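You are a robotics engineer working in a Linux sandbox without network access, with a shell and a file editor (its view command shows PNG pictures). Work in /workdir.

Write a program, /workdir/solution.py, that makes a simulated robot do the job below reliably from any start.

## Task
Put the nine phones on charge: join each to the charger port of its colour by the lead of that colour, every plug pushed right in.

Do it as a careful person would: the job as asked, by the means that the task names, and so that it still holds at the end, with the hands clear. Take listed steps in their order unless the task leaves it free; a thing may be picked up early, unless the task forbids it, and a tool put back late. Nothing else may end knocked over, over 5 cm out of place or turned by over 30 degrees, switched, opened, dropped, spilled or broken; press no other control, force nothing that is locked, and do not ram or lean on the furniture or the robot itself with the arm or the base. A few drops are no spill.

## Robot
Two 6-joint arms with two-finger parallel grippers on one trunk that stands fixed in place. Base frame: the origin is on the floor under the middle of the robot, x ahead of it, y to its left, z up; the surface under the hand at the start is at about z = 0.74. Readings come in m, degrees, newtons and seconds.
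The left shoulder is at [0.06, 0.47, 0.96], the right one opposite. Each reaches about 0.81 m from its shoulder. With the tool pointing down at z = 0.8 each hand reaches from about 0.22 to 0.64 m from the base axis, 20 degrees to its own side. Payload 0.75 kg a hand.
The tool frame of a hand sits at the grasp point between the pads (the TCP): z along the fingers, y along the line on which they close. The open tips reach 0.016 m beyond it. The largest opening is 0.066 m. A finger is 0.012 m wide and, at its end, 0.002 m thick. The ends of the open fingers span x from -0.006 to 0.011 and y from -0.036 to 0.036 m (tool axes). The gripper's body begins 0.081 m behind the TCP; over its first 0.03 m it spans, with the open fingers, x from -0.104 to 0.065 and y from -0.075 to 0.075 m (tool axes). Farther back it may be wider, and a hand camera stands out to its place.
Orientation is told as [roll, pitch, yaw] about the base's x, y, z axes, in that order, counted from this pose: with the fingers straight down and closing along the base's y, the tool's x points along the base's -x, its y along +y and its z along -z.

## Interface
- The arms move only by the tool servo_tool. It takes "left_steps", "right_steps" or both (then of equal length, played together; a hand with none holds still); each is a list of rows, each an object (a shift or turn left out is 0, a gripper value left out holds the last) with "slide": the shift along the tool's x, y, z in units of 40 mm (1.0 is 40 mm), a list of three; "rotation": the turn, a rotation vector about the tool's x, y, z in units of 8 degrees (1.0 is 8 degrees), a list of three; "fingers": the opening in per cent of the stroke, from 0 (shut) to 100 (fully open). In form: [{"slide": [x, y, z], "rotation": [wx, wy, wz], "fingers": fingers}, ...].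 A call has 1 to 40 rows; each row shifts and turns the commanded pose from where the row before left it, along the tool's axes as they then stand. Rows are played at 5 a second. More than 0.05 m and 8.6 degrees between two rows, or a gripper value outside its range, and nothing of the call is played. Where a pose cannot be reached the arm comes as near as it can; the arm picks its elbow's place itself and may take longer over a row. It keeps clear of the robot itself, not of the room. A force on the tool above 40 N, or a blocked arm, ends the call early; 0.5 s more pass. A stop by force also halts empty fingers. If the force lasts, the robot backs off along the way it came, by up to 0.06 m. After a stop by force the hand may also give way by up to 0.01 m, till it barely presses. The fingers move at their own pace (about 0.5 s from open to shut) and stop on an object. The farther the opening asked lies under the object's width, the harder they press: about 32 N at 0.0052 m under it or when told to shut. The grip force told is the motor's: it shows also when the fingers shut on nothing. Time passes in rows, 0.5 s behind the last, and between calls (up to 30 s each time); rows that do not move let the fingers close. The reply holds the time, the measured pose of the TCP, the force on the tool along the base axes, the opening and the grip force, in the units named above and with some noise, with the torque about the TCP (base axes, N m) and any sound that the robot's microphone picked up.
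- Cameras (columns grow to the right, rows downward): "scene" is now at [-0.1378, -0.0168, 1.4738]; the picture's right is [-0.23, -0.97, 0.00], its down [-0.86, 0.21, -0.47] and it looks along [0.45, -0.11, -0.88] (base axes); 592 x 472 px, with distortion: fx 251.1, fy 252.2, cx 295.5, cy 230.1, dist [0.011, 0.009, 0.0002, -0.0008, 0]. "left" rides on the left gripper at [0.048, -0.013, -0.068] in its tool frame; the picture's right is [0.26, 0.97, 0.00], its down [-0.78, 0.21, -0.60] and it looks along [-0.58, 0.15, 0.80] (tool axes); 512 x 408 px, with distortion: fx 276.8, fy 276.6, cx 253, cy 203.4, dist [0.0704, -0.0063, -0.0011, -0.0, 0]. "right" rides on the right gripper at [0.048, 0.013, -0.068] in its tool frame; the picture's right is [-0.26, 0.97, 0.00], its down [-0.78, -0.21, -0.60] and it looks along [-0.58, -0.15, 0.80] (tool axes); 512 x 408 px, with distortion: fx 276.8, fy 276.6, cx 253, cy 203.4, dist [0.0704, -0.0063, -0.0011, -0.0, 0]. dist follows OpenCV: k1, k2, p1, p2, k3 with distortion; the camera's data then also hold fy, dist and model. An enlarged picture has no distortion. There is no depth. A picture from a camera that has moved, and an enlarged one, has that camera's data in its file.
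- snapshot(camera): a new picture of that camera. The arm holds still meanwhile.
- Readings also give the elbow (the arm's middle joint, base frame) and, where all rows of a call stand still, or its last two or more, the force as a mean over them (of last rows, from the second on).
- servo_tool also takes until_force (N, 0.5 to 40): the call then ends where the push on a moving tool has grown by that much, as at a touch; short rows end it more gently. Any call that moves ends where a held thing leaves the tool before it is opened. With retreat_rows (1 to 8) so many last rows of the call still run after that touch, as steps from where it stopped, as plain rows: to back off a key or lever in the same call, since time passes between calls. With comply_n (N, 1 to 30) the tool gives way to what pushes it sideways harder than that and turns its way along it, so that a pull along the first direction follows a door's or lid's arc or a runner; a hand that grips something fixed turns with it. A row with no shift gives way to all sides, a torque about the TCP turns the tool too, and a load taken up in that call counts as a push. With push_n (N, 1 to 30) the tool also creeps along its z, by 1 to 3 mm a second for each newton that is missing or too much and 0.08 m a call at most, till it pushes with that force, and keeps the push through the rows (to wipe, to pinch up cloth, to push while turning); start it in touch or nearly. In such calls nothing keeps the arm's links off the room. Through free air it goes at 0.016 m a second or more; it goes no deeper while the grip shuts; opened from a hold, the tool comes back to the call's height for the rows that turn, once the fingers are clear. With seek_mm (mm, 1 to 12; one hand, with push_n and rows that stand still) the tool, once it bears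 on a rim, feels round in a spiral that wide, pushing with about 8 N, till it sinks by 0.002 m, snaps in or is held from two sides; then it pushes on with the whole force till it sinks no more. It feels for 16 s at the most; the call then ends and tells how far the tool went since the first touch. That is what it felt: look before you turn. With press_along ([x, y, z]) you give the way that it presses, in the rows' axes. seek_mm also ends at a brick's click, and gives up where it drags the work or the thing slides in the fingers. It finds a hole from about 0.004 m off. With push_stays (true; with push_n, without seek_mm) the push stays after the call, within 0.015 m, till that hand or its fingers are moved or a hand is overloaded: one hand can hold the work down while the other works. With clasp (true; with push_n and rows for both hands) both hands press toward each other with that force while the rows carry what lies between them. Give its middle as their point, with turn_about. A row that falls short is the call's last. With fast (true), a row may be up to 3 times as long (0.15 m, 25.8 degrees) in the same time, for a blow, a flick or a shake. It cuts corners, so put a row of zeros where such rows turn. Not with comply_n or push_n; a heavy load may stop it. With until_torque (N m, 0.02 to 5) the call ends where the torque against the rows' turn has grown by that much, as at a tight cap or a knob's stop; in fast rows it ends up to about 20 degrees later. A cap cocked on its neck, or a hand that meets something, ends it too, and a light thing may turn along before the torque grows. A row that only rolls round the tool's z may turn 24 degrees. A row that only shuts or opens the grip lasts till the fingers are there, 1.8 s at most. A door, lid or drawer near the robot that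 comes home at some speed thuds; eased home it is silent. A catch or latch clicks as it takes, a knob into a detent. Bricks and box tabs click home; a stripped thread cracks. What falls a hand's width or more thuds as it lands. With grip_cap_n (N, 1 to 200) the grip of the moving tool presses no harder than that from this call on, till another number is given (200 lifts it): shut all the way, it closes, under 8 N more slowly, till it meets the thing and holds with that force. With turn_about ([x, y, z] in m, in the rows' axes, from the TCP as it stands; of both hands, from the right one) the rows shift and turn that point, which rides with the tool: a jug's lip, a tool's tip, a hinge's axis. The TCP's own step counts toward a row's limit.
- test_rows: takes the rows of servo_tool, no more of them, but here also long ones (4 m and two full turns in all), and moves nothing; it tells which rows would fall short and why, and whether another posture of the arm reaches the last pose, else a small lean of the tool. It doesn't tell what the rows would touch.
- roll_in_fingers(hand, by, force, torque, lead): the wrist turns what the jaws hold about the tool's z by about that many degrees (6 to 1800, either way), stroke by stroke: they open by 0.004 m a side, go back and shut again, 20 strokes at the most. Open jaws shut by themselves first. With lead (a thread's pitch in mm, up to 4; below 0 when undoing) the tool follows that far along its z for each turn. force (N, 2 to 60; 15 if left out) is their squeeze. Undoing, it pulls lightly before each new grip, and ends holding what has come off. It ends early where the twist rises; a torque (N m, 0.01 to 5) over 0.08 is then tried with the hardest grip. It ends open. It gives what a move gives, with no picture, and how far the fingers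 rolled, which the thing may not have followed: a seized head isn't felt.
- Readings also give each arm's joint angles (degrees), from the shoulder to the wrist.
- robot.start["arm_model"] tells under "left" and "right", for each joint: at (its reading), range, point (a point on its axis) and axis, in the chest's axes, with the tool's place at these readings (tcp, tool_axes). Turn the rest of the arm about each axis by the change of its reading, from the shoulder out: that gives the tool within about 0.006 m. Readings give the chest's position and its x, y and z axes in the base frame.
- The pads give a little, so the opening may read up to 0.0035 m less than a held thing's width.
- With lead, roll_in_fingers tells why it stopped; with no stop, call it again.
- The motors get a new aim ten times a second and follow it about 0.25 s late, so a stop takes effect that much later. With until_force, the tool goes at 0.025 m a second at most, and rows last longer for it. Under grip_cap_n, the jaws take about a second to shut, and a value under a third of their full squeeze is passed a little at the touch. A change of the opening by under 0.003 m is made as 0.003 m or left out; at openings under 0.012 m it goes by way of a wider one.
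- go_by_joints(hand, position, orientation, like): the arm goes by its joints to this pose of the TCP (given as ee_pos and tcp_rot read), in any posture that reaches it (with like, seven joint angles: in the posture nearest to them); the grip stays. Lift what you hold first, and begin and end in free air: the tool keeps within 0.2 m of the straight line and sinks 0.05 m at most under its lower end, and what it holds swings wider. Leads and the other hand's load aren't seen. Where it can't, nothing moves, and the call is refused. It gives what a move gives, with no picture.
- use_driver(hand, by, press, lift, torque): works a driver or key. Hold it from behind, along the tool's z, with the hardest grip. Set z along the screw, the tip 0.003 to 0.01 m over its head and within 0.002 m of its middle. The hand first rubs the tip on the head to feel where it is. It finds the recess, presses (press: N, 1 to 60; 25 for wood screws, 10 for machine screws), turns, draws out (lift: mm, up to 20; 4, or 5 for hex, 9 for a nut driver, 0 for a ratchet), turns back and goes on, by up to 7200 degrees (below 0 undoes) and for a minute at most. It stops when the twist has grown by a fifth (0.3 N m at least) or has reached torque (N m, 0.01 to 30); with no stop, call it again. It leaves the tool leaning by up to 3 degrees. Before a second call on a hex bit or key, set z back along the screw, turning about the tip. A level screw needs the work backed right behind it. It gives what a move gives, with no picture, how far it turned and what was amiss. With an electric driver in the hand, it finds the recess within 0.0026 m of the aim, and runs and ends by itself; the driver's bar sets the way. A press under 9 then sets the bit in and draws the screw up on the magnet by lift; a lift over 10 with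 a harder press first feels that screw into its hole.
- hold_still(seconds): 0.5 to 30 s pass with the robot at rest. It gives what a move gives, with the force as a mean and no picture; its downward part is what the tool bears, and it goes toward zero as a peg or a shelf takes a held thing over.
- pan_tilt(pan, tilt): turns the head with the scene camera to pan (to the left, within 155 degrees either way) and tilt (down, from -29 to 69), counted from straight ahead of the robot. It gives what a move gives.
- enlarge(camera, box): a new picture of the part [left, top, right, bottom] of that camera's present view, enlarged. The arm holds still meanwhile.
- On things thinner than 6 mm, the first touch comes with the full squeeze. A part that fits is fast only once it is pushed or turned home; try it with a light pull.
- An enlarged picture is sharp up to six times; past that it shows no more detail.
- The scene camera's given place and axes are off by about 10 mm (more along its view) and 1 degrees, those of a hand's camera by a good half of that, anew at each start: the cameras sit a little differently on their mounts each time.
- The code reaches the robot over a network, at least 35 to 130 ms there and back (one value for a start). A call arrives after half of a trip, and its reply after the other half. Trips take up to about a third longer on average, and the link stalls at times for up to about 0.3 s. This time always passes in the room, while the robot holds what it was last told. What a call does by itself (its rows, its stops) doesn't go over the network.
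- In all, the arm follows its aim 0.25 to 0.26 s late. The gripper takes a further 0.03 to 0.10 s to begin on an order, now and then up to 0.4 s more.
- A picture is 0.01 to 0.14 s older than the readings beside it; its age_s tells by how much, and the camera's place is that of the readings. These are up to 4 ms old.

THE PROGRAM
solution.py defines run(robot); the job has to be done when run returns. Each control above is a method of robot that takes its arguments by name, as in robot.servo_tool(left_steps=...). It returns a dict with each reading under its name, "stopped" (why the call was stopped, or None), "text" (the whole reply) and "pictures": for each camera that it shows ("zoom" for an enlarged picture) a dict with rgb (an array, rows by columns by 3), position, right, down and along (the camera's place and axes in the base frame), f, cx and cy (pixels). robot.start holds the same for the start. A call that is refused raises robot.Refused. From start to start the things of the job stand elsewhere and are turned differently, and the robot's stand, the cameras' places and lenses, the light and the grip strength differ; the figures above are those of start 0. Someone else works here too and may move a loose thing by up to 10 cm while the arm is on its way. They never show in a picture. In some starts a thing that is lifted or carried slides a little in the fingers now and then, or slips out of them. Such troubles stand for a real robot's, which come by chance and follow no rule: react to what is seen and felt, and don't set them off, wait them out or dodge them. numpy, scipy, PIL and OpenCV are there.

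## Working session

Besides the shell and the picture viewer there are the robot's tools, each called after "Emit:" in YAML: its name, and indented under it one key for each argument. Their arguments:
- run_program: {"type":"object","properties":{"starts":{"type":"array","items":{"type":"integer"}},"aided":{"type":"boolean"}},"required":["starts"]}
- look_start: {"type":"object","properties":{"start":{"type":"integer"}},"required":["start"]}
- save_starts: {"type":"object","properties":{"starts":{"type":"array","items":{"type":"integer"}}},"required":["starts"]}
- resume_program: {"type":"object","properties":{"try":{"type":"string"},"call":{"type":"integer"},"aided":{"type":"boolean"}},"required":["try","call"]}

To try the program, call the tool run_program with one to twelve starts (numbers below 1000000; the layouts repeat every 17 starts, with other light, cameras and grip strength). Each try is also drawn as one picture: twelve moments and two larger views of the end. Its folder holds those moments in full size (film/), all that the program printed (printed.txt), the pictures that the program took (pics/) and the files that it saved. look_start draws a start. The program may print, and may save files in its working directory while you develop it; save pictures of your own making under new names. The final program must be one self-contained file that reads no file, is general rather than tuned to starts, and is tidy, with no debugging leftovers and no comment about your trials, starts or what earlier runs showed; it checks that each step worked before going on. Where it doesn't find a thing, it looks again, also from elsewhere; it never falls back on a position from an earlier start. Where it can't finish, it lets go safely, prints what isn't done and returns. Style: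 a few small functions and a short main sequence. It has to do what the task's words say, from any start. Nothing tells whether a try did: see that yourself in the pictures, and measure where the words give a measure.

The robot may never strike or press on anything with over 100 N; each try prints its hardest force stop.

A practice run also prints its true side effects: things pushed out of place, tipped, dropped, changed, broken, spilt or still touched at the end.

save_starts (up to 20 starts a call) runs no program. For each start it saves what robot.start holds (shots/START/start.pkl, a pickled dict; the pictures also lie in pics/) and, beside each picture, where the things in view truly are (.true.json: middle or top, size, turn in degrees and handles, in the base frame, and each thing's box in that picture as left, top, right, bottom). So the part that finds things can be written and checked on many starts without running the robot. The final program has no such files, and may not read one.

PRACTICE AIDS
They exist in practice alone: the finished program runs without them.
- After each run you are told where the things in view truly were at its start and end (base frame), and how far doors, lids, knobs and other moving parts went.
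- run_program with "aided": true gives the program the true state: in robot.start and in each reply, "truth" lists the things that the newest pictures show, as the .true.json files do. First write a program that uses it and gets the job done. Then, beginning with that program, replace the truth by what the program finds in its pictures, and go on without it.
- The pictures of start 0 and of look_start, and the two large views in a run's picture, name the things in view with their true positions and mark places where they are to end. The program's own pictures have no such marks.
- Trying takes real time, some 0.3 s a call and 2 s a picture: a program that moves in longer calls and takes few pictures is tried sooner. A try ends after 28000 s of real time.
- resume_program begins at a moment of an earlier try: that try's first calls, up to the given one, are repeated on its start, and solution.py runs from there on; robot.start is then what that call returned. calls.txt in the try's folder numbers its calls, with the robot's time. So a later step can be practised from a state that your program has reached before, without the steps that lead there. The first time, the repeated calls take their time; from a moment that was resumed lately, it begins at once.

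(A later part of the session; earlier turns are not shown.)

```bash
cd /workdir && cat src/d_vision.py
```

```text
# ---------------------------------------------------------------- pictures

class Picture:
    def __init__(self, shot, pose, grey):
        self.rgb = shot["rgb"].astype(np.float32) / np.float32(grey)
        self.place(pose)
        self.focal, self.centre = shot["f"], np.array([shot["cx"], shot["cy"]])
        self.size = np.array(self.rgb.shape[1::-1])
        self.call = shot.get('call') #DBG

    def place(self, pose):
        self.pose, self.eye, self.into_camera = pose, pose[:3, 3], inv(pose)

    def project(self, points):
        local = apply(self.into_camera, points)
        return local[..., :2] / np.maximum(local[..., 2:], 1e-3) * self.focal + self.centre

    def border(self, pixels):
        """How far inside the picture the pixels lie."""
        return np.minimum(pixels, self.size - 1 - pixels).min(-1)

    def pixels_per_mm(self, point):
        return self.focal * MM / norm(point - self.eye)


def camera_pose(shot):
    return frame_from_axes(shot["position"], [shot["right"], shot["down"], shot["along"]])


class Camera:
    def __init__(self, robot, name, shot):
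        self.robot, self.name = robot, name
        self.raw = Picture(shot, np.eye(4), 1)
        self.grey = np.full(3, 100.0)

    def enlarge(self, pose, points):
        """An enlarged picture that takes in these points, the camera being at about this pose."""
        pixels = self.raw.project(apply(inv(pose), points))
        size = self.raw.size
        low, high = np.clip(pixels.min(0), 0, size), np.clip(pixels.max(0), 0, size)
        half = size / 2 * np.clip(((high - low) / size).max(), 1 / 6, 1)
        middle = np.clip((low + high) / 2, half, size - half)
        box = np.r_[middle - half, middle + half].round().astype(int).tolist()
        shot = self.robot.enlarge(camera=self.name, box=box)["pictures"]["zoom"]
        return Picture(shot, camera_pose(shot), self.grey)

    def balance(self, picture, points):
        """Take the colour of the mat at these points for grey."""
        pixels = picture.project(points)
        u, v = pixels[picture.border(pixels) > 0].astype(int).T
        self.grey = self.grey * np.median(picture.rgb[v, u], axis=0)


def resample(image, pixels):
    pixels = pixels.astype(np.float32)
    return cv2.remap(image, pixels[..., 0], pixels[..., 1], cv2.INTER_LINEAR, borderMode=cv2.BORDER_REPLICATE)


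def tinted(rgb, colour):
    """How much of that colour each pixel has: 1 for the plain colour, 0 for grey or, with white, for black."""
    if colour == WHITE:
        return rgb.min(2) / np.float32(TINTS[WHITE].min())
    hue = TINTS[colour] - TINTS[colour].mean()
    other = np.cross(hue, np.ones(3) / np.sqrt(3))
    return (rgb @ np.float32(hue) - np.abs(rgb @ np.float32(other))) / np.float32(hue @ hue)


def name_colours(rgb):
    """For each pixel the index of its tint, or -1; glare may have added white to a lead's colour."""
    light = norm(rgb, axis=2) / np.sqrt(3) + 1e-6
    labels, best = np.full(light.shape, -1), np.full(light.shape, np.cos(rad(10)))
    for colour, tint in enumerate(TINTS):
        for glare in (0, 0.35, 0.8) if colour != WOOD else (0,):
            shade = tint + glare
            likeness = rgb @ np.float32(shade / norm(shade)) / (light * np.sqrt(3))
            better = (likeness > best) & (light > (0.4 * norm(shade) if glare else 0.2))
            labels[better], best[better] = colour, likeness[better]
    around = cv2.medianBlur(np.clip(light * 80, 0, 255).astype(np.uint8), 51) / 80
    labels[(labels == WHITE) & (light < np.maximum(1.45 * around, 0.85))] = -1
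    return labels


class TopView:
    """Pictures laid on a level plane at one pixel a millimetre, each pixel named by its colour."""

    def __init__(self, pictures, low, high, z):
        self.points = grid(np.arange(low[0], high[0], MM), np.arange(low[1], high[1], MM), z)
        self.eye = pictures[0].eye
        self.rgb = np.zeros(self.points.shape, np.float32)
        depth = np.zeros(self.points.shape[:2])
        for picture in pictures:
            pixels = picture.project(self.points)
            smooth = cv2.GaussianBlur(picture.rgb, (0, 0), 0.4 * max(1, picture.pixels_per_mm(self.points.mean((0, 1)))))
            better = picture.border(pixels) > depth
            self.rgb[better], depth[better] = resample(smooth, pixels)[better], picture.border(pixels)[better]
        self.seen = depth > 0
        self.labels = name_colours(self.rgb)

    def index(self, points):
        return (np.asarray(points) - self.points[0, 0])[..., :2] / MM

    def shadow(self, bodies):
        """What these convex bodies hide."""
        mask = np.zeros(self.labels.shape, np.uint8)
        for body in bodies:
            rays = body - self.eye
            flat = self.eye + rays * (self.points[0, 0, 2] - self.eye[2]) / np.minimum(rays[:, 2:], -MM)
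            cv2.fillConvexPoly(mask, cv2.convexHull(self.index(flat)[:, ::-1].round().astype(np.int32)), 1)
        return mask > 0


# ---------------------------------------------------------------- fitting outlines

def hull_samples(picture, pose, corners, spacing):
    """Points along the outline of a convex body, with their outward normals in the picture."""
    pixels = picture.project(apply(pose, corners))
    ring = cv2.convexHull(pixels.astype(np.float32), returnPoints=False)[:, 0]
    return line_samples(picture, pose, corners[np.r_[ring, ring[0]]], pixels.mean(0), spacing)


def line_samples(picture, pose, corners, inside, spacing):
    pixels = picture.project(apply(pose, corners))
    edges = np.diff(pixels, axis=0)
    lengths = norm(edges, axis=1) + 1e-9
    normals = edges[:, ::-1] * [1, -1] / lengths[:, None]
    normals *= np.sign(((pixels[:-1] - inside) * normals).sum(1))[:, None]
    ends = np.cumsum(lengths)
    stations = np.arange(spacing / 2, ends[-1], spacing)
    edge = np.searchsorted(ends, stations)
    back = ((ends[edge] - stations) / lengths[edge])[:, None]
    return corners[edge] * back + corners[edge + 1] * (1 - back), normals[edge]


def uncovered(picture, points, covers, clearance):
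    """Which points are in the picture and not behind one of the convex covers."""
    pixels = picture.project(points)
    free = picture.border(pixels) > 3
    for cover in covers:
        hull = cv2.convexHull(picture.project(cover).astype(np.float32))
        free &= np.array([cv2.pointPolygonTest(hull, (u, v), True) < -clearance for u, v in pixels.tolist()], bool)
    return free


def find_edges(image, pixels, normals, reach):
    """Along each normal, where a grey image falls most steeply or a coloured one changes most, and by how much."""
    steps = np.linspace(-reach, reach, 21)
    lines = pixels[:, None] + steps[:, None] * normals[:, None]
    sideways = normals[:, None, ::-1] * [1.5, -1.5]
    smooth = cv2.GaussianBlur(image, (0, 0), max(0.8, reach / 10))
    slope = np.gradient(sum(resample(smooth, lines + k * sideways) for k in (-1, 0, 1)), axis=1)
    fall = norm(slope, axis=2) if image.ndim == 3 else np.maximum(-slope, 0)
    peak = (fall * np.exp(-(steps / reach) ** 2)).argmax(1)
    top = fall[np.arange(len(fall)), peak]
    weight = np.maximum(fall - top[:, None] / 2, 1e-9) * (np.abs(np.arange(21) - peak[:, None]) <= 4)
    return weight @ steps / weight.sum(1), top


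def fit_outline(picture, image, outline, pose, expected, spread, reaches):
    """Move a pose till its outline lies on the image's edges; returns it with the share of the outline that does.

    `spread` tells how far, along its own axes, the pose may lie from the expected one; `reaches` are in mm."""
    share = 0.0
    for reach in reaches:
        points, normals = outline(pose)
        if len(points) < 8:
            return pose, 0.0
        scale = picture.pixels_per_mm(apply(pose, points.mean(0)))
        reach = max(reach * scale, 3)
        pixels = picture.project(apply(pose, points))
        offsets, strength = find_edges(image, pixels, normals, reach)
        trust = np.minimum(1, strength / (np.percentile(strength, 70) / 2 + 1e-9)) ** 2
        jacobian = np.array([((picture.project(apply(pose @ frame(e[:3], e[3:]), points)) - pixels) * normals).sum(1)
                             for e in 1e-5 * np.eye(6)]).T / 1e-5
        drift, step, noise = difference(expected, pose), np.zeros(6), max(0.7, reach / 8)
        for tolerance in (6, 3, 1.5, 1, 1):
            weight = trust / (1 + ((jacobian @ step - offsets) / (tolerance * noise)) ** 2) ** 2 / (3 * noise) ** 2
            step = np.linalg.solve(jacobian.T @ (jacobian * weight[:, None]) + np.diag(1 / spread ** 2),
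                                   jacobian.T @ (weight * offsets) - drift / spread ** 2)
        pose = pose @ frame(step[:3], step[3:])
        share = np.mean((np.abs(jacobian @ step - offsets) < max(0.7, 0.07 * scale)) & (trust > 0.1))
    note('fit', pic=picture.call, px=picture.project(apply(pose, points)), found=pixels + offsets[:, None] * normals, share=share) #DBG
    return pose, share


def spread_of(millimetres, degrees):
    return np.r_[np.broadcast_to(millimetres, 3) * MM, rad(np.broadcast_to(degrees, 3))]


# ---------------------------------------------------------------- fingers

def finger_corners(width, side):
    return (FINGER + width / 2 * Y) * [1, side, 1]


def finger_cover(tool, width, side):
    """A convex body that hides what a finger hides."""
    upper = np.array([[-25, 5, -40], [-15, 35, -40], [13, 26, -30], [22, 8, -30]]) * MM
    return apply(tool, np.r_[finger_corners(width, side), (upper + width / 2 * Y) * [1, side, 1]])


def finger_outline(picture, tool):
    parts = []
    for side in (1, -1):
        corners = finger_corners(picture.width, side)
        parts.append(line_samples(picture, tool, corners, picture.project(apply(tool, corners)).mean(0), 5))
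    points, normals = map(np.vstack, zip(*parts))
    keep = uncovered(picture, apply(tool, points), [], 0)
    return points[keep], normals[keep]


def fit_fingers(pictures):
    """The tool's pose as pictures of two openings, placed in its frame, show it, and the share of the outline seen."""
    eye, axes = pictures[0].eye, pictures[0].pose[:3, :3]
    across = np.arange(-14, 14, 0.5) * MM
    shifts = grid(across, across, 0).reshape(-1, 3) @ axes.T + np.arange(-30, 31, 2)[:, None, None] * MM * eye / norm(eye)
    images, score = [-np.log(picture.rgb.max(2) + 0.2) for picture in pictures], 0
    for picture, image in zip(pictures, images):
        scale, (points, normals) = picture.pixels_per_mm(0), finger_outline(picture, frame())
        slope = np.dstack(np.gradient(cv2.GaussianBlur(image, (0, 0), 0.35 * scale))[::-1]) * scale
        falls = [-(resample(slope, picture.project(points + layer[:, None])) * normals).sum(2) for layer in shifts]
        score = score + np.clip(np.array(falls) / 0.25, -0.5, 1).mean(2)
    tool = frame(shifts[np.unravel_index(score.argmax(), score.shape)])
    fits = [fit_outline(picture, image, partial(finger_outline, picture), tool, tool, spread_of(10, 0.4), (1, 0.7, 0.5))
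            for picture, image in zip(pictures, images)]
    say('   fingers', round(score.max() / len(fits), 2), tool[:3, 3] * 1e3, [(round(s, 2), p[:3, 3] * 1e3) for p, s in fits]) #DBG
    return between(fits[0][0], fits[-1][0], 0.3), score.max() / len(pictures)


# ---------------------------------------------------------------- plugs

def plug_template(kind, heading, sight):
    """What a plug that lies this way covers in a top view."""
    mask = np.zeros((64, 64), np.uint8)
    cable = kind.sleeve * [1, 0.7, 0.7] - 5 * MM * X
    for part in (kind.body, kind.sleeve, cable):
        points = apply(frame(turn=heading * Z), part - kind.middle)
        flat = points[:, :2] - points[:, 2:] * sight[:2] / sight[2]
        hull = cv2.convexHull(np.round((flat[:, ::-1] / MM + 32) * 8).astype(np.int32))
        cv2.fillConvexPoly(mask, hull, 1, cv2.LINE_8, 3)
    return cv2.erode(mask, np.ones((2, 2), np.uint8)).astype(np.float32)


def station_bodies(station):
    return [apply(station, box_around((low + high) / 2, (high - low) / 2)) for low, high in STATION]


def find_plugs(view, colour, allowed):
    """Each blob of that colour, as {kind: (score, pose)}."""
    mask = ((view.labels == colour) & allowed).astype(np.uint8)
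    cores = cv2.morphologyEx(mask, cv2.MORPH_OPEN, cv2.getStructuringElement(cv2.MORPH_ELLIPSE, (7, 7)))
    _, _, stats, centres = cv2.connectedComponentsWithStats(cores)
    padded, blobs = np.pad(mask, 40).astype(np.float32), []
    for area, (column, row) in zip(stats[1:, 4], centres[1:].round().astype(int)):
        if not 60 < area < 1100:
            continue
        patch, sight, blob = padded[row:row + 80, column:column + 80], view.points[row, column] - view.eye, {}
        for kind in (LARGE, SMALL):
            blob[kind] = 0, None
            for heading in rad(np.arange(-180, 180, 6)):
                template = plug_template(kind, heading, sight)
                hits = cv2.matchTemplate(patch, template, cv2.TM_CCORR)
                near = cv2.matchTemplate(patch, cv2.dilate(template, np.ones((7, 7), np.uint8)), cv2.TM_CCORR)
                _, score, _, (dc, dr) = cv2.minMaxLoc(hits / (template.sum() + near - hits))
                if score > blob[kind][0]:
                    middle = view.points[row, column] + np.array([dr - 8, dc - 8, 0]) * MM
                    blob[kind] = score, frame(middle, heading * Z) @ frame(-kind.middle)
        blobs.append(blob)
    return blobs


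def best_plugs(blobs, kinds):
    """The blobs that best pass for plugs of these kinds, as {kind: pose}."""
    options = [{kind: blob[kind] for kind, blob in ((LARGE, a), (SMALL, b)) if blob and kind in kinds and blob[kind][0] > 0.55}
               for a in blobs + [None] for b in blobs + [None] if a is None or a is not b]
    best = max(options, key=lambda option: sum(score for score, _ in option.values()))
    return {kind: frame((0, 0, kind.height / 2 - 0.004)) @ pose for kind, (_, pose) in best.items()}


def fit_plug(picture, colour, kind, pose, expected, spread, held=False):
    """Fit a plug's body and sleeve; a held plug hides the far finger.

    Left out are the flanks, which mirror what lies beside them, and the edges that the fingers' pads dent."""
    covers = picture.fingers[:1] if held else picture.fingers

    def outline(pose):
        scale = picture.pixels_per_mm(pose[:3, 3])
        parts = []
        for part, other in ((kind.body, kind.sleeve), (kind.sleeve, kind.body)):
            points, normals = hull_samples(picture, pose, part, 0.6 * scale)
            x, y, z = points.T
            flank = (z < kind.height / 2 - 2 * MM) & (x > 0.4 * MM - kind.length)
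            dented = held & (np.abs(x + 10 * MM) < 7 * MM)
            keep = (x > -kind.length - 7.5 * MM) & ~((np.abs(y) > kind.width / 2 - 1.9 * MM) & (flank | dented))
            keep &= uncovered(picture, apply(pose, points), covers + [apply(pose, other)], 0.4 * scale)
            parts.append((points[keep], normals[keep]))
        return tuple(map(np.vstack, zip(*parts)))

    image = np.log(picture.rgb + 0.3) if colour == WHITE else tinted(picture.rgb, colour)
    return fit_outline(picture, image, outline, pose, expected, spread, (3, 2, 1.2, 0.7, 0.4, 0.3))


# ---------------------------------------------------------------- ports

def find_station(pictures, low, high):
    """The station's pose, from the lower edges of the nine coloured plates, and how much of them shows."""
    view = TopView(pictures, low, high, TABLE + PORT_HEIGHT - PLATE)
    edge = np.r_[np.full((8, 30), -1 / 240), np.full((14, 30), 1 / 420)]
    plates = [cv2.filter2D((view.labels == colour).astype(np.float32), -1, edge, anchor=(15, 8)) for colour in range(9)]
    best = 0, frame()
    for heading in rad(np.arange(-25, 26)):
        steps = np.outer(4 - np.arange(9), [-np.sin(heading), np.cos(heading)]) * PITCH / MM
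        score = sum(np.roll(plate, -step.round().astype(int), (0, 1)) for plate, step in zip(plates, steps)) / 9
        if score.max() > best[0]:
            best = score.max(), frame(view.points[np.unravel_index(score.argmax(), score.shape)] + PLATE * Z, heading * Z)
    return best


def find_port(picture, colour, kind, port, reach, covers, least=0.45):
    """The dark hole with a bright rim in that colour which lies within reach in the port's plane, or None."""
    cell, margin = 0.25 * MM, 32
    steps = np.arange(-margin - int(reach / cell), margin + int(reach / cell) + 1) * cell
    points = apply(port, steps[None, :, None] * Y + steps[:, None, None] * Z)
    pixels, hidden = picture.project(points), np.zeros(picture.rgb.shape[:2], np.uint8)
    for cover in covers:
        cv2.fillConvexPoly(hidden, cv2.convexHull(picture.project(cover).round().astype(np.int32)), 1)
    patch, shown = resample(picture.rgb, pixels), (picture.border(pixels) > 0) & (resample(hidden, pixels) == 0)
    light = cv2.GaussianBlur(np.log(patch.min(2) + 0.15), (0, 0), 1)
    score, (across, up) = 0, (kind.port / cell).round().astype(int)
    for axis, half, window in ((0, up, (2 * across - 1, 1)), (1, across, (1, 2 * up - 1))):
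        rise = cv2.blur(np.clip((np.roll(light, -1, axis) - np.roll(light, 1, axis)) / 0.4, -1, 1) * shown, window)
        score += (np.roll(rise, -half, axis) - np.roll(rise, half, axis)) / 4
    score = (score * (cv2.blur(tinted(patch, colour), (61, 41)) > 0.06))[margin:-margin, margin:-margin]
    best = points[margin:, margin:][np.unravel_index(score.argmax(), score.shape)]
    find_port.score = score.max() #DBG
    return shifted(port, best - port[:3, 3]) if score.max() > least else None


def fit_port(picture, kind, pose, expected, spread, covers):
    """Fit the inner edge of a port's rim."""
    def outline(pose):
        scale = picture.pixels_per_mm(pose[:3, 3])
        points, normals = hull_samples(picture, pose, np.array(rounded(0, *2 * kind.port, 0)), max(3, 0.5 * scale))
        keep = uncovered(picture, apply(pose, points), covers, 0.7 * scale)
        return points[keep], normals[keep]

    return fit_outline(picture, -picture.rgb.min(2), outline, pose, expected, spread, (1, 0.7, 0.5, 0.4))
```

```bash
cd /workdir && cat src/e_hand.py src/g_scene.py src/dbg.py; cat dev/sum.sh; cat dev/ed.py
```

```text
# ---------------------------------------------------------------- an arm with its camera

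# Views of the ports: how far to the hand's side, heading, lean, how far back and how high.
VIEWS = [(0.06, 0, 30, 0.1, 0.08), (0.14, 0, 35, 0.07, 0.05), (0.13, 25, 25, 0.09, 0.08), (0.06, -30, 30, 0.08, 0.07),
         (0.12, 0, 12, 0.07, 0.12)]


class SeeingArm(Arm):
    """An arm that looks through its hand's camera and learns where the station is."""

    def __init__(self, robot, side):
        super().__init__(robot, side)
        shot = robot.start["pictures"][side]
        self.camera = Camera(robot, side, shot)
        self.seat = self.mount = inv(self.pose) @ camera_pose(shot)
        self.station = None

    def look(self, points):
        picture = self.camera.enlarge(self.pose @ self.seat, points)
        self.refine(picture.pose @ inv(self.mount))
        picture.place(self.pose @ self.seat)
        picture.width = self.width
        picture.fingers = [finger_cover(self.pose, self.width, side) for side in (-self.sign, self.sign)]
        note('cam', pose=picture.pose, grey=self.camera.grey, tool=self.pose, fingers=picture.fingers, width=self.width, q=self.q, side=self.side) #DBG
        return picture

    def find_fingers(self, station):
        """Learn the camera's grey from the mat and its true seat from the fingertips."""
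        mat = apply(station, grid(np.arange(-0.1, 0.2, 0.01), self.sign * np.arange(0.26, 0.42, 0.01), -PORT_HEIGHT))
        self.camera.balance(self.look(mat.reshape(-1, 3)), mat)
        for openings in ((0.042, 0.028), (0.05, 0.035), (0.034, 0.02)):
            pictures = []
            for opening in openings:
                self.fingers(opening)
                pictures.append(self.look(apply(self.pose, box_around(6 * MM * Z, [0.014, opening / 2 + 0.014, 0.014]))))
                pictures[-1].place(self.seat)
            seen, share = fit_fingers(pictures)
            if share > 0.8:
                self.seat = inv(seen) @ self.seat
                return
            self.move(self.eased(shifted(self.pose, (-0.02, -0.06 * self.sign, -0.03))))
        raise Trouble("the %s hand does not see its fingers" % self.side)

    def sight_ports(self, station, y):
        """Each port that shows around this y: its place in the station, and where the camera sees it."""
        middle = apply(station, (0.02, np.clip(y - station[1, 3], -0.125, 0.125), 0.03))
        picture, found = self.look(box_around(middle, [0.02, 0.07, 0.045])), []
        for colour, kind in PLUGS:
            port = station @ port_place(colour, kind)
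            hole = find_port(picture, colour, kind, port, 0.02, []) if picture.border(picture.project(port[:3, 3])) > 0 else None
            for far in (0, 0.08, -0.08, 0.16, -0.16) if hole is not None else ():
                begin = shifted(hole, far * (hole[:3, 3] - picture.eye))
                seen, share = fit_port(picture, kind, begin, begin, spread_of(10, 4), picture.fingers)
                if share > 0.7:
                    found.append((port_place(colour, kind)[:3, 3], apply(picture.into_camera, seen[:3, 3])))
                    break
        return np.array(found).reshape(-1, 2, 3)

    def adjust(self, sightings, expected):
        """Choose the joints' offsets and the station's pose that explain the sightings; returns the misses in mm."""
        spread = np.r_[rad([0.7, 0.7, 0.7, 3.5, 2, 3]), 0.03, 0.03, rad(1.2)]

        def misses(values):
            self.chain.offsets, (x, y, turn) = (values * spread)[:6], (values * spread)[6:]
            self.station = expected @ frame((x, y, 0), turn * Z)
            points = [(apply(inv(self.chain.forward(q)[0] @ self.seat) @ self.station, found[:, 0]), found[:, 1])
                      for q, found in sightings]
            return np.vstack([point * seen[:, 2:] / point[:, 2:] - seen for point, seen in points])[:, :2].ravel() / MM

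        values = np.zeros(9)
        for tolerance in (10, 3, 0.6):
            def costs(values):
                miss = misses(values) / tolerance
                return np.r_[miss / (1 + miss ** 2) ** 0.4, values]
            values = least_squares(costs, values, max_nfev=15).x
        return norm(misses(values).reshape(-1, 2), axis=1)

    def calibrate(self, guess):
        """Look at the ports from several sides, to learn where they are and how the joints differ from their readings."""
        sightings, good, self.station = [], 0, guess
        for aside, heading, lean, back, height in VIEWS * 2:
            y = self.sign * max(self.sign * guess[1, 3] + aside, aside - 0.04)
            goal = frame((self.station[0, 3], y, TABLE + 0.05), self.sign * rad(heading) * Z) @ hand_pose((-back, 0, height), lean)
            if self.chain.margin(self.chain.solve(goal)) < 2:
                continue
            self.move(goal, opening=STROKE)
            found = self.sight_ports(self.station, y) if sightings else []
            if len(found) < 4:
                whole = self.look(box_around(guess[:3, 3], 0.25))
                found = self.sight_ports(find_station([whole], guess[:2, 3] - (0.08, 0.3), guess[:2, 3] + (0.08, 0.3))[1], y)
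            if len(found) >= 3:
                sightings.append((self.q, found))
                misses = self.adjust(sightings, guess)
                good = np.sum(misses < 1)
                say(self.side, 'view', heading, len(found), good, np.median(misses), np.degrees(self.chain.offsets), self.station[:3, 3] * 1e3, np.degrees(heading_of(self.station))) #DBG
            if len(sightings) >= 4 and good >= 16:
                return
        if good < 6:
            raise Trouble("the %s hand does not see the ports" % self.side)


# ---------------------------------------------------------------- the view from the head

TILES = (0.41, 0, -0.41)   # the middles of the pictures that cover the table


class Scene:
    """The table as the head's camera shows it, in the station's frame."""

    def __init__(self, robot):
        self.robot = robot

    def find_station(self):
        for pan, tilt in ((0, 50), (0, 58), (12, 50), (-12, 50)):
            self.robot.pan_tilt(pan=pan, tilt=tilt)
            shot = self.robot.snapshot(camera="scene")["pictures"]["scene"]
            self.camera, self.pose = Camera(self.robot, "scene", shot), camera_pose(shot)
            self.station = frame((0.48, 0, TABLE + PORT_HEIGHT))
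            self.camera.balance(self.tile(0), grid(np.arange(0.3, 0.42, 0.005), np.arange(-0.2, 0.2, 0.005), TABLE))
            share, self.station = find_station([self.tile(y) for y in TILES], (0.3, -0.5), (0.7, 0.5))
            if share > 0.4:
                return
        raise Trouble("the charger is not in view")

    def tile(self, y):
        return self.camera.enlarge(self.pose, apply(self.station, box_around([0.02, y, -PORT_HEIGHT], [0.3, 0.21, 0])))

    def survey(self, seated, middles=TILES):
        pictures = [self.tile(y) for y in middles]
        for picture in pictures:
            picture.place(inv(self.station) @ picture.pose)
        self.view = TopView(pictures, (-0.28, -0.62), (0.32, 0.62), 0.004 - PORT_HEIGHT)
        self.open = ~self.view.shadow(station_bodies(np.eye(4)) + [apply(port_place(*plug), plug[1].body) for plug in seated])
        self.leads = np.full(self.open.shape, -1)
        for colour in range(9):
            mask = (self.view.labels == colour) & self.open & (self.view.points[..., 0] > -0.22)
            mask = cv2.morphologyEx(mask.astype(np.uint8), cv2.MORPH_OPEN, np.ones((2, 2), np.uint8))
            _, parts, stats, _ = cv2.connectedComponentsWithStats(mask)
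            self.leads[(parts > 0) & (stats[parts, 4] > 80)] = colour
        note('survey', rgb=cv2.imencode('.jpg', np.clip(self.view.rgb[::-1, ::-1, ::-1] * 110, 0, 255).astype('u1'))[1]) #DBG

    def plugs(self, colour, kinds):
        """Where the loose plugs of that colour lie, as {kind: pose}."""
        return best_plugs(find_plugs(self.view, colour, self.open), kinds)

    def shows_right_of(self, colour, y):
        """Whether a plug of that colour lies on the table to the right of this line."""
        return any(score > 0.35 and pose[1, 3] < y for score, pose in (blob[SMALL] for blob in find_plugs(self.view, colour, self.open)))

    def patch(self, low, high):
        """The colours of the leads' pixels in a rectangle."""
        (top, left), (bottom, right) = self.view.index([[*low, 0], [*high, 0]]).clip(0).astype(int)
        patch = self.leads[top:bottom, left:right]
        return patch[patch >= 0]

    def lying_in(self, low, high):
        """The colours of the leads that reach into a rectangle."""
        return [colour for colour, count in enumerate(np.bincount(self.patch(low, high), minlength=9)) if count > 60]

    def crowding(self, colour, x, y):
        """How much the other leads are in the way of this one, if its large plug is laid here."""
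        within, beside = ((self.patch((x - 0.15 - gap, y - 0.085 - gap), (x + 0.012 + gap, y + 0.018 + gap)) != colour).sum()
                          for gap in (0, 0.02))
        return min(within / 40, 6) + min(beside / 200, 2)

    def hemmed(self, colour, kind, plug):
        """How much other leads lie where the fingers would come down beside this plug."""
        sides = grid(np.arange(-0.018, 0, MM), np.outer((1, -1), kind.width / 2 + np.arange(7) * MM).ravel(), 0)
        index = self.view.index(apply(plug, sides)).round().astype(int).clip(0, np.array(self.leads.shape) - 1)
        found = self.leads[index[..., 0], index[..., 1]]
        return min(((found >= 0) & (found != colour)).sum() / 8, 5)

import pickle, time as _time, traceback
np.set_printoptions(precision=2, suppress=True, linewidth=200)
LOG = []
U = np.array([1e3, 1e3, 1e3, 57.3, 57.3, 57.3])
_txt = open('log.txt', 'w')
CALLS = [0]
LIMIT = dict(troubles=10, time=1900)
class Abort(BaseException): pass
def say(*a):
    if a and a[0] == 'TROUBLE':
        LIMIT['troubles'] -= 1
        if LIMIT['troubles'] < 0: print(CALLS[0], *a, file=_txt, flush=True); raise Abort()
    print(CALLS[0], *a, file=_txt, flush=True)
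def note(tag, **kw):
    LOG.append(dict(tag=tag, call=CALLS[0], **kw))
def _brief(t):
    return ' | '.join(l for l in t.split('\n') if not l.startswith(('stops so far', 'left_', 'right_', 'chest', 'head', 'time', 'left joint', 'right joint')))
class Spy:
    def __init__(s, robot):
        s._r = robot; s.start = robot.start; s.Refused = robot.Refused
    def __getattr__(s, name):
        def call(**kw):
            r = getattr(s._r, name)(**kw); CALLS[0] += 1
            if 'pictures' in r and name in ('enlarge', 'snapshot'):
                for k, p in r['pictures'].items():
                    p['call'] = CALLS[0]
                    note('pic', cam=kw['camera'], pic={**p, 'rgb': cv2.imencode('.jpg', p['rgb'][:, :, ::-1], [1, 95, cv2.IMWRITE_JPEG_SAMPLING_FACTOR, cv2.IMWRITE_JPEG_SAMPLING_FACTOR_444])[1]})
            else:
                if r.get('time', 0) > LIMIT['time']: raise Abort()
                note('reply', name=name, r={k: v for k, v in r.items() if k not in ('pictures', 'text', 'truth')})
                if _brief(r['text']).strip(): say('  TEXT', r.get('time'), _brief(r['text']))
            return r
        return call
def _wrap(main):
    def run(robot):
        t0 = _time.time(); c0 = _time.process_time()
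        try: main(Spy(robot))
        except Abort: say('ABORTED'); print('aborted')
        except Exception:
            say(traceback.format_exc()); print(traceback.format_exc()[-600:])
        finally:
            say('real', round(_time.time() - t0), 'cpu', round(_time.process_time() - c0))
            pickle.dump(dict(log=LOG, start={k: v for k, v in robot.start.items() if k != 'pictures'}), open('log.pkl', 'wb'))
    return run
#!/bin/bash
# sum.sh RUN : one line per lead with troubles
for d in /workdir/runs/$1_start*; do echo "== $(basename $d) $(grep -h ' real ' $d/log.txt)"; grep -E "JOIN|TROUBLE|pop|STOPPED|MISSED|GONE|CROSSED|AJAR| IN |SHORT|ABORT|Traceback|relay" $d/log.txt | sed -E 's/ IN .*/ IN/; s/^[0-9]+ +IN/+/; s/^[0-9]+ MISSED.*/m/; s/=== JOIN ([a-z]+) .*/\1:/; s/TROUBLE the/!/; s/ plug//; s/^[0-9]+ relay ([a-z]+) .*/(\1)/' | cut -c1-90 | tr '\n' ' ' | sed 's/  */ /g'; echo; done
def sub(path, old, new, count=1):
    path='/workdir/src/'+path
    s=open(path).read(); assert old in s, (path, old); open(path,'w').write(s.replace(old,new,count))
def cut(path, a, b, new):
    path='/workdir/src/'+path
    s=open(path).read(); i=s.index(a); j=s.index(b,i) if b else len(s); open(path,'w').write(s[:i]+new+s[j:])
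```

```bash
cd /workdir && dev/sum.sh 028; dev/sum.sh 029; diff old/src_028/f_work.py src/f_work.py
```

```text
== 028_start50 1095 real 2127 cpu 91
(orange) (orange) (teal) (teal) 149 red: m m + m m + 265 blue: + m m + 365 yellow: (yellow) m m 446 TEXT 533.9 heard: pop + 448 SHORT [ 7.24 0.27 -0.65 3.69 0.69 -0.21] 449 ! left arm fell short 450 yellow: + + 543 green: (white) + + 648 pink: + + 730 orange: + + 812 teal: + 871 ! teal small sits badly in the fingers 878 teal: + 914 white: + + 991 purple: (purple) + + 
== 028_start53 989 real 1899 cpu 82
(white) (teal) (teal) 119 red: + + 201 blue: (blue) + m + 312 yellow: + + 394 green: m + m m + 502 pink: + + 583 orange: + + 668 teal: m m m + + 775 white: + m m + 876 purple: 886 TROUBLE no grip fits 887 purple: (purple) + + 
== 028_start54 1117 real 2194 cpu 94
(white) (teal) (teal) 95 TROUBLE no grip fits 99 red: (teal) + + 201 blue: (blue) 217 TROUBLE something is in the way beside the blue large 218 blue: (blue) + m + 327 yellow: 347 CROSSED 351 CROSSED 355 CROSSED m m + 402 TROUBLE no grip fits 402 yellow: 405 TROUBLE no grip fits 405 yellow: 416 TEXT 484.3 heard: pop + + 493 green: (green) m + m + 616 pink: (pink) + + 716 orange: m m + + 813 teal: + 875 ! teal small sits badly in the fingers 882 teal: + 917 white: + m m m + 1024 purple: + m + 
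== 028_start63 1489 real 2986 cpu 106
43 red: (white) 52 TROUBLE no grip fits 53 red: (white) (white) + + 173 blue: (blue) + m m m + 299 yellow: 319 CROSSED m m m + + 409 green: (green) + + 510 pink: (pink) m m + m + 642 orange: 663 CROSSED 667 CROSSED m m m + m + 769 teal: 791 CROSSED 795 CROSSED 799 CROSSED m m m m m m m m m m m m 940 ! teal large does not go in 947 teal: + 1010 ! teal small sits badly in the fingers 1017 teal: 1030 TEXT 1171.6 heard: pop 1033 TEXT 1176.9 heard: pop, pop 1044 ! port for the teal large is not in view 1051 teal: 1081 ! port for the teal large is not in view 1088 teal: + + 1193 GONE the orange large 1201 white: + + 1279 purple: + + 1363 orange: 1384 ! orange lead is not in view 1385 orange: 1405 ! orange lead is not in view 1406 orange: 1426 ! orange lead is not in view 1427 orange: 1447 ! orange lead is not in view 1448 orange: 1468 ! orange lead is not in view 1469 orange: 1489 ! orange lead is not in view 1489 ABORTED 
== 029_start68 712 real 1229 cpu 68
(white) (yellow) 79 ! yellow large is not where it was (yellow) 92 ! yellow large is not where it was (yellow) 105 ! yellow small is not where it was (yellow) 118 ! yellow large is not where it was (yellow) 131 ! yellow small is not where it was 132 red: + m + 223 blue: (blue) + m m m m m + 385 yellow: (yellow) 395 ! yellow large is not where it was 396 yellow: (yellow) 405 ! yellow large is not where it was 406 yellow: (yellow) 415 ! yellow small is not where it was 416 yellow: (yellow) 425 ! yellow large is not where it was 426 yellow: (yellow) 435 ! yellow small is not where it was 436 green: + + 517 pink: + m m m m m m m m m m m m 712 ! pink small does not go in 712 ABORTED 
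== 029_start73 1088 real 2043 cpu 80
(white) (yellow) (yellow) (orange) (orange) (teal) (teal) 214 red: m m + m m m m m + 375 blue: (blue) + + 477 yellow: + m m + 577 green: m + m m m m m m m m 748 TROUBLE a pose is out of the right arm's reach 755 green: m m m m m m m m 867 TROUBLE a pose is out of the right arm's reach 874 green: m m m m m m m m m m + 1009 pink: 1016 TROUBLE no hand can take the teal lead 1016 pink: 1022 TROUBLE no hand can take the teal lead 1022 pink: 1028 TROUBLE no hand can take the teal lead 1028 pink: 1034 TROUBLE no hand can take the teal lead 1034 pink: 1040 TROUBLE no hand can take the teal lead 1040 orange: (pink) 1070 TROUBLE no hand can take the teal lead 1070 orange: 1076 TROUBLE no hand can take the teal lead 1076 orange: 1082 TROUBLE no hand can take the teal lead 1082 orange: 1088 TROUBLE no hand can take the teal lead 1088 ABORTED 
== 029_start74 1850 real 3471 cpu 87
(white) (white) (orange) (orange) (teal) (teal) 187 red: + m + 272 blue: (blue) + m + 388 yellow: + m m m m m m m m m m m m 585 ! yellow small does not go in 592 yellow: m m m m m m m m m m m m 733 ! yellow small does not go in 740 yellow: m m m m m m m m m m m m 882 ! yellow small does not go in 889 yellow: 901 TROUBLE something is in the way beside the yellow small 902 yellow: m m m m m m m m m m m m 1044 ! yellow small does not go in 1051 green: (green) 1066 TROUBLE something is in the way beside the green large 1067 green: (green) + m m m 1194 STOPPED stopped in row 2 (left hand): the force on the tool passed its limit at 40 N 1195 ! left arm was stopped 1197 TEXT 1238.8 heard: pop 1202 green: 1225 ! port for the green small is not in view 1232 green: 1255 ! port for the green small is not in view 1262 green: m m m m m m m m m m m m 1416 ! green small does not go in 1435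 pink: + m m m m m m m + 1586 orange: + m m m m m m + 1728 teal: + m m + 1830 white: (purple) 1849 STOPPED stopped in row 6 (right hand): the held thing left the tool; the commanded po 1850 ! right arm was stopped 1850 ABORTED 
== 029_start75 1844 real 3480 cpu 90
(white) (orange) (orange) (teal) (teal) 169 red: 188 CROSSED + m m + 270 blue: (blue) + m + 385 yellow: 404 STOPPED stopped in row 8 (left hand): the held thing left the tool; the commanded pose 405 ! left arm was stopped 408 yellow: + m + 497 green: (green) + m m + 616 pink: m + m + 716 orange: + m m m m m m m m m m m m 906 ! orange small does not go in 913 orange: m m m m m m m m 1021 STOPPED stopped in row 1 (right hand): the force on the tool passed its limit at 40 N 1022 ! right arm was stopped 1029 orange: m m m m m m m m 1129 TROUBLE a pose is out of the right arm's reach 1136 orange: m m m m m m m m 1246 TROUBLE a pose is out of the right arm's reach 1253 orange: m m m m 1314 ! orange small sits badly in the fingers 1321 teal: 1350 ! port for the teal large is not in view 1357 teal: m m m m m m m m m m m m 1516 ! teal large does not go in 1523 teal: m m m m m m m m 1642 ! port for the teal large is not in view 1649 teal: m m m m m m m m m m m m 1808 ! teal large does not go in 1815 teal: 1844 ! port for the teal large is not in view 1844 ABORTED 
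5a6
> LANE = 0.07                                  # how far before the charger a hanging lead clears the joined ones
9a11
> SUNK = 1.5 * MM   # how far behind its rim, as the camera measures it, a port meets the plug
52,55c54,62
<         port = self.station @ port_place(colour, kind)
<         costs = {(self, lean): abs(lean - 30) / 10 + self.strain(*[port @ frame(x * X) @ grip_pose(kind, lean) for x in (0.004, -0.035)])
<                  for lean in LEANS if lean >= 10}
<         return {grip: cost for grip, cost in costs.items() if cost < np.inf}
---
>         """How awkward each possible grip is at a port. A lead is laid badly if the hand has to turn right for it."""
>         port, costs = self.station @ port_place(colour, kind), {}
>         for lean in LEANS[3:]:
>             grip = grip_pose(kind, lean)
>             cost = abs(lean - 30) / 10 + self.strain(*[port @ frame(x * X) @ grip for x in (0.004, -0.035)])
>             if cost < np.inf:
>                 turn = heading_of(self.eased(shifted(port @ grip, (0, -0.07, 0.21))) @ inv(grip)) if kind is LARGE else 0
>                 costs[self, lean] = cost + max(0, -turn) / rad(6)
>         return costs
150,154c157,158
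<         path = [self.pose, top]
<         if abs((top - self.pose)[1, 3]) > 0.15:
<             lane = self.station[0, 3]
<             path[1:1] = [shifted(end, (lane - end[0, 3]) * X) for end in path if end[0, 3] > lane + 0.05]
<         self.move(self.at_height(self.pose, TABLE + 0.12), *[self.at_height(pose, CARRY) for pose in path])
---
>         lane = [shifted(end, min(0, self.station[0, 3] - LANE - end[0, 3]) * X) for end in (self.pose, top)]
>         self.move(self.at_height(self.pose, TABLE + 0.12), *[self.at_height(pose, CARRY) for pose in (self.pose, *lane, top)])
219c223
<         """The port, moved within its plane to where the camera sees it past the held plug, or None."""
---
>         """The port, moved to where the camera sees it past the held plug, or None."""
230c234,235
<         return port @ frame(middle - (middle - eye) * middle[0] / (middle - eye)[0]) if share > 0.55 else None
---
>         depth = np.clip(middle[0] + SUNK, -3 * MM, 4 * MM) * (share > 0.75)
>         return port @ frame(middle + (middle - eye) * (depth - middle[0]) / (middle - eye)[0]) if share > 0.55 else None
262c267
<         snaps, tips = self.snaps, [self.nose_at(port) / MM]
---
>         snaps, pops, tips = self.snaps, self.pops, [self.nose_at(port) / MM]
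267c272
<             stuck = force > 10 and tips[-1][0] - tips[1][0] < 0.8
---
>             stuck = tips[-1][0] - tips[1][0] < (force - 9.5) / 7 and force > 10
271c276
<         return self.snaps > snaps
---
>         return self.snaps - snaps > self.pops - pops
```

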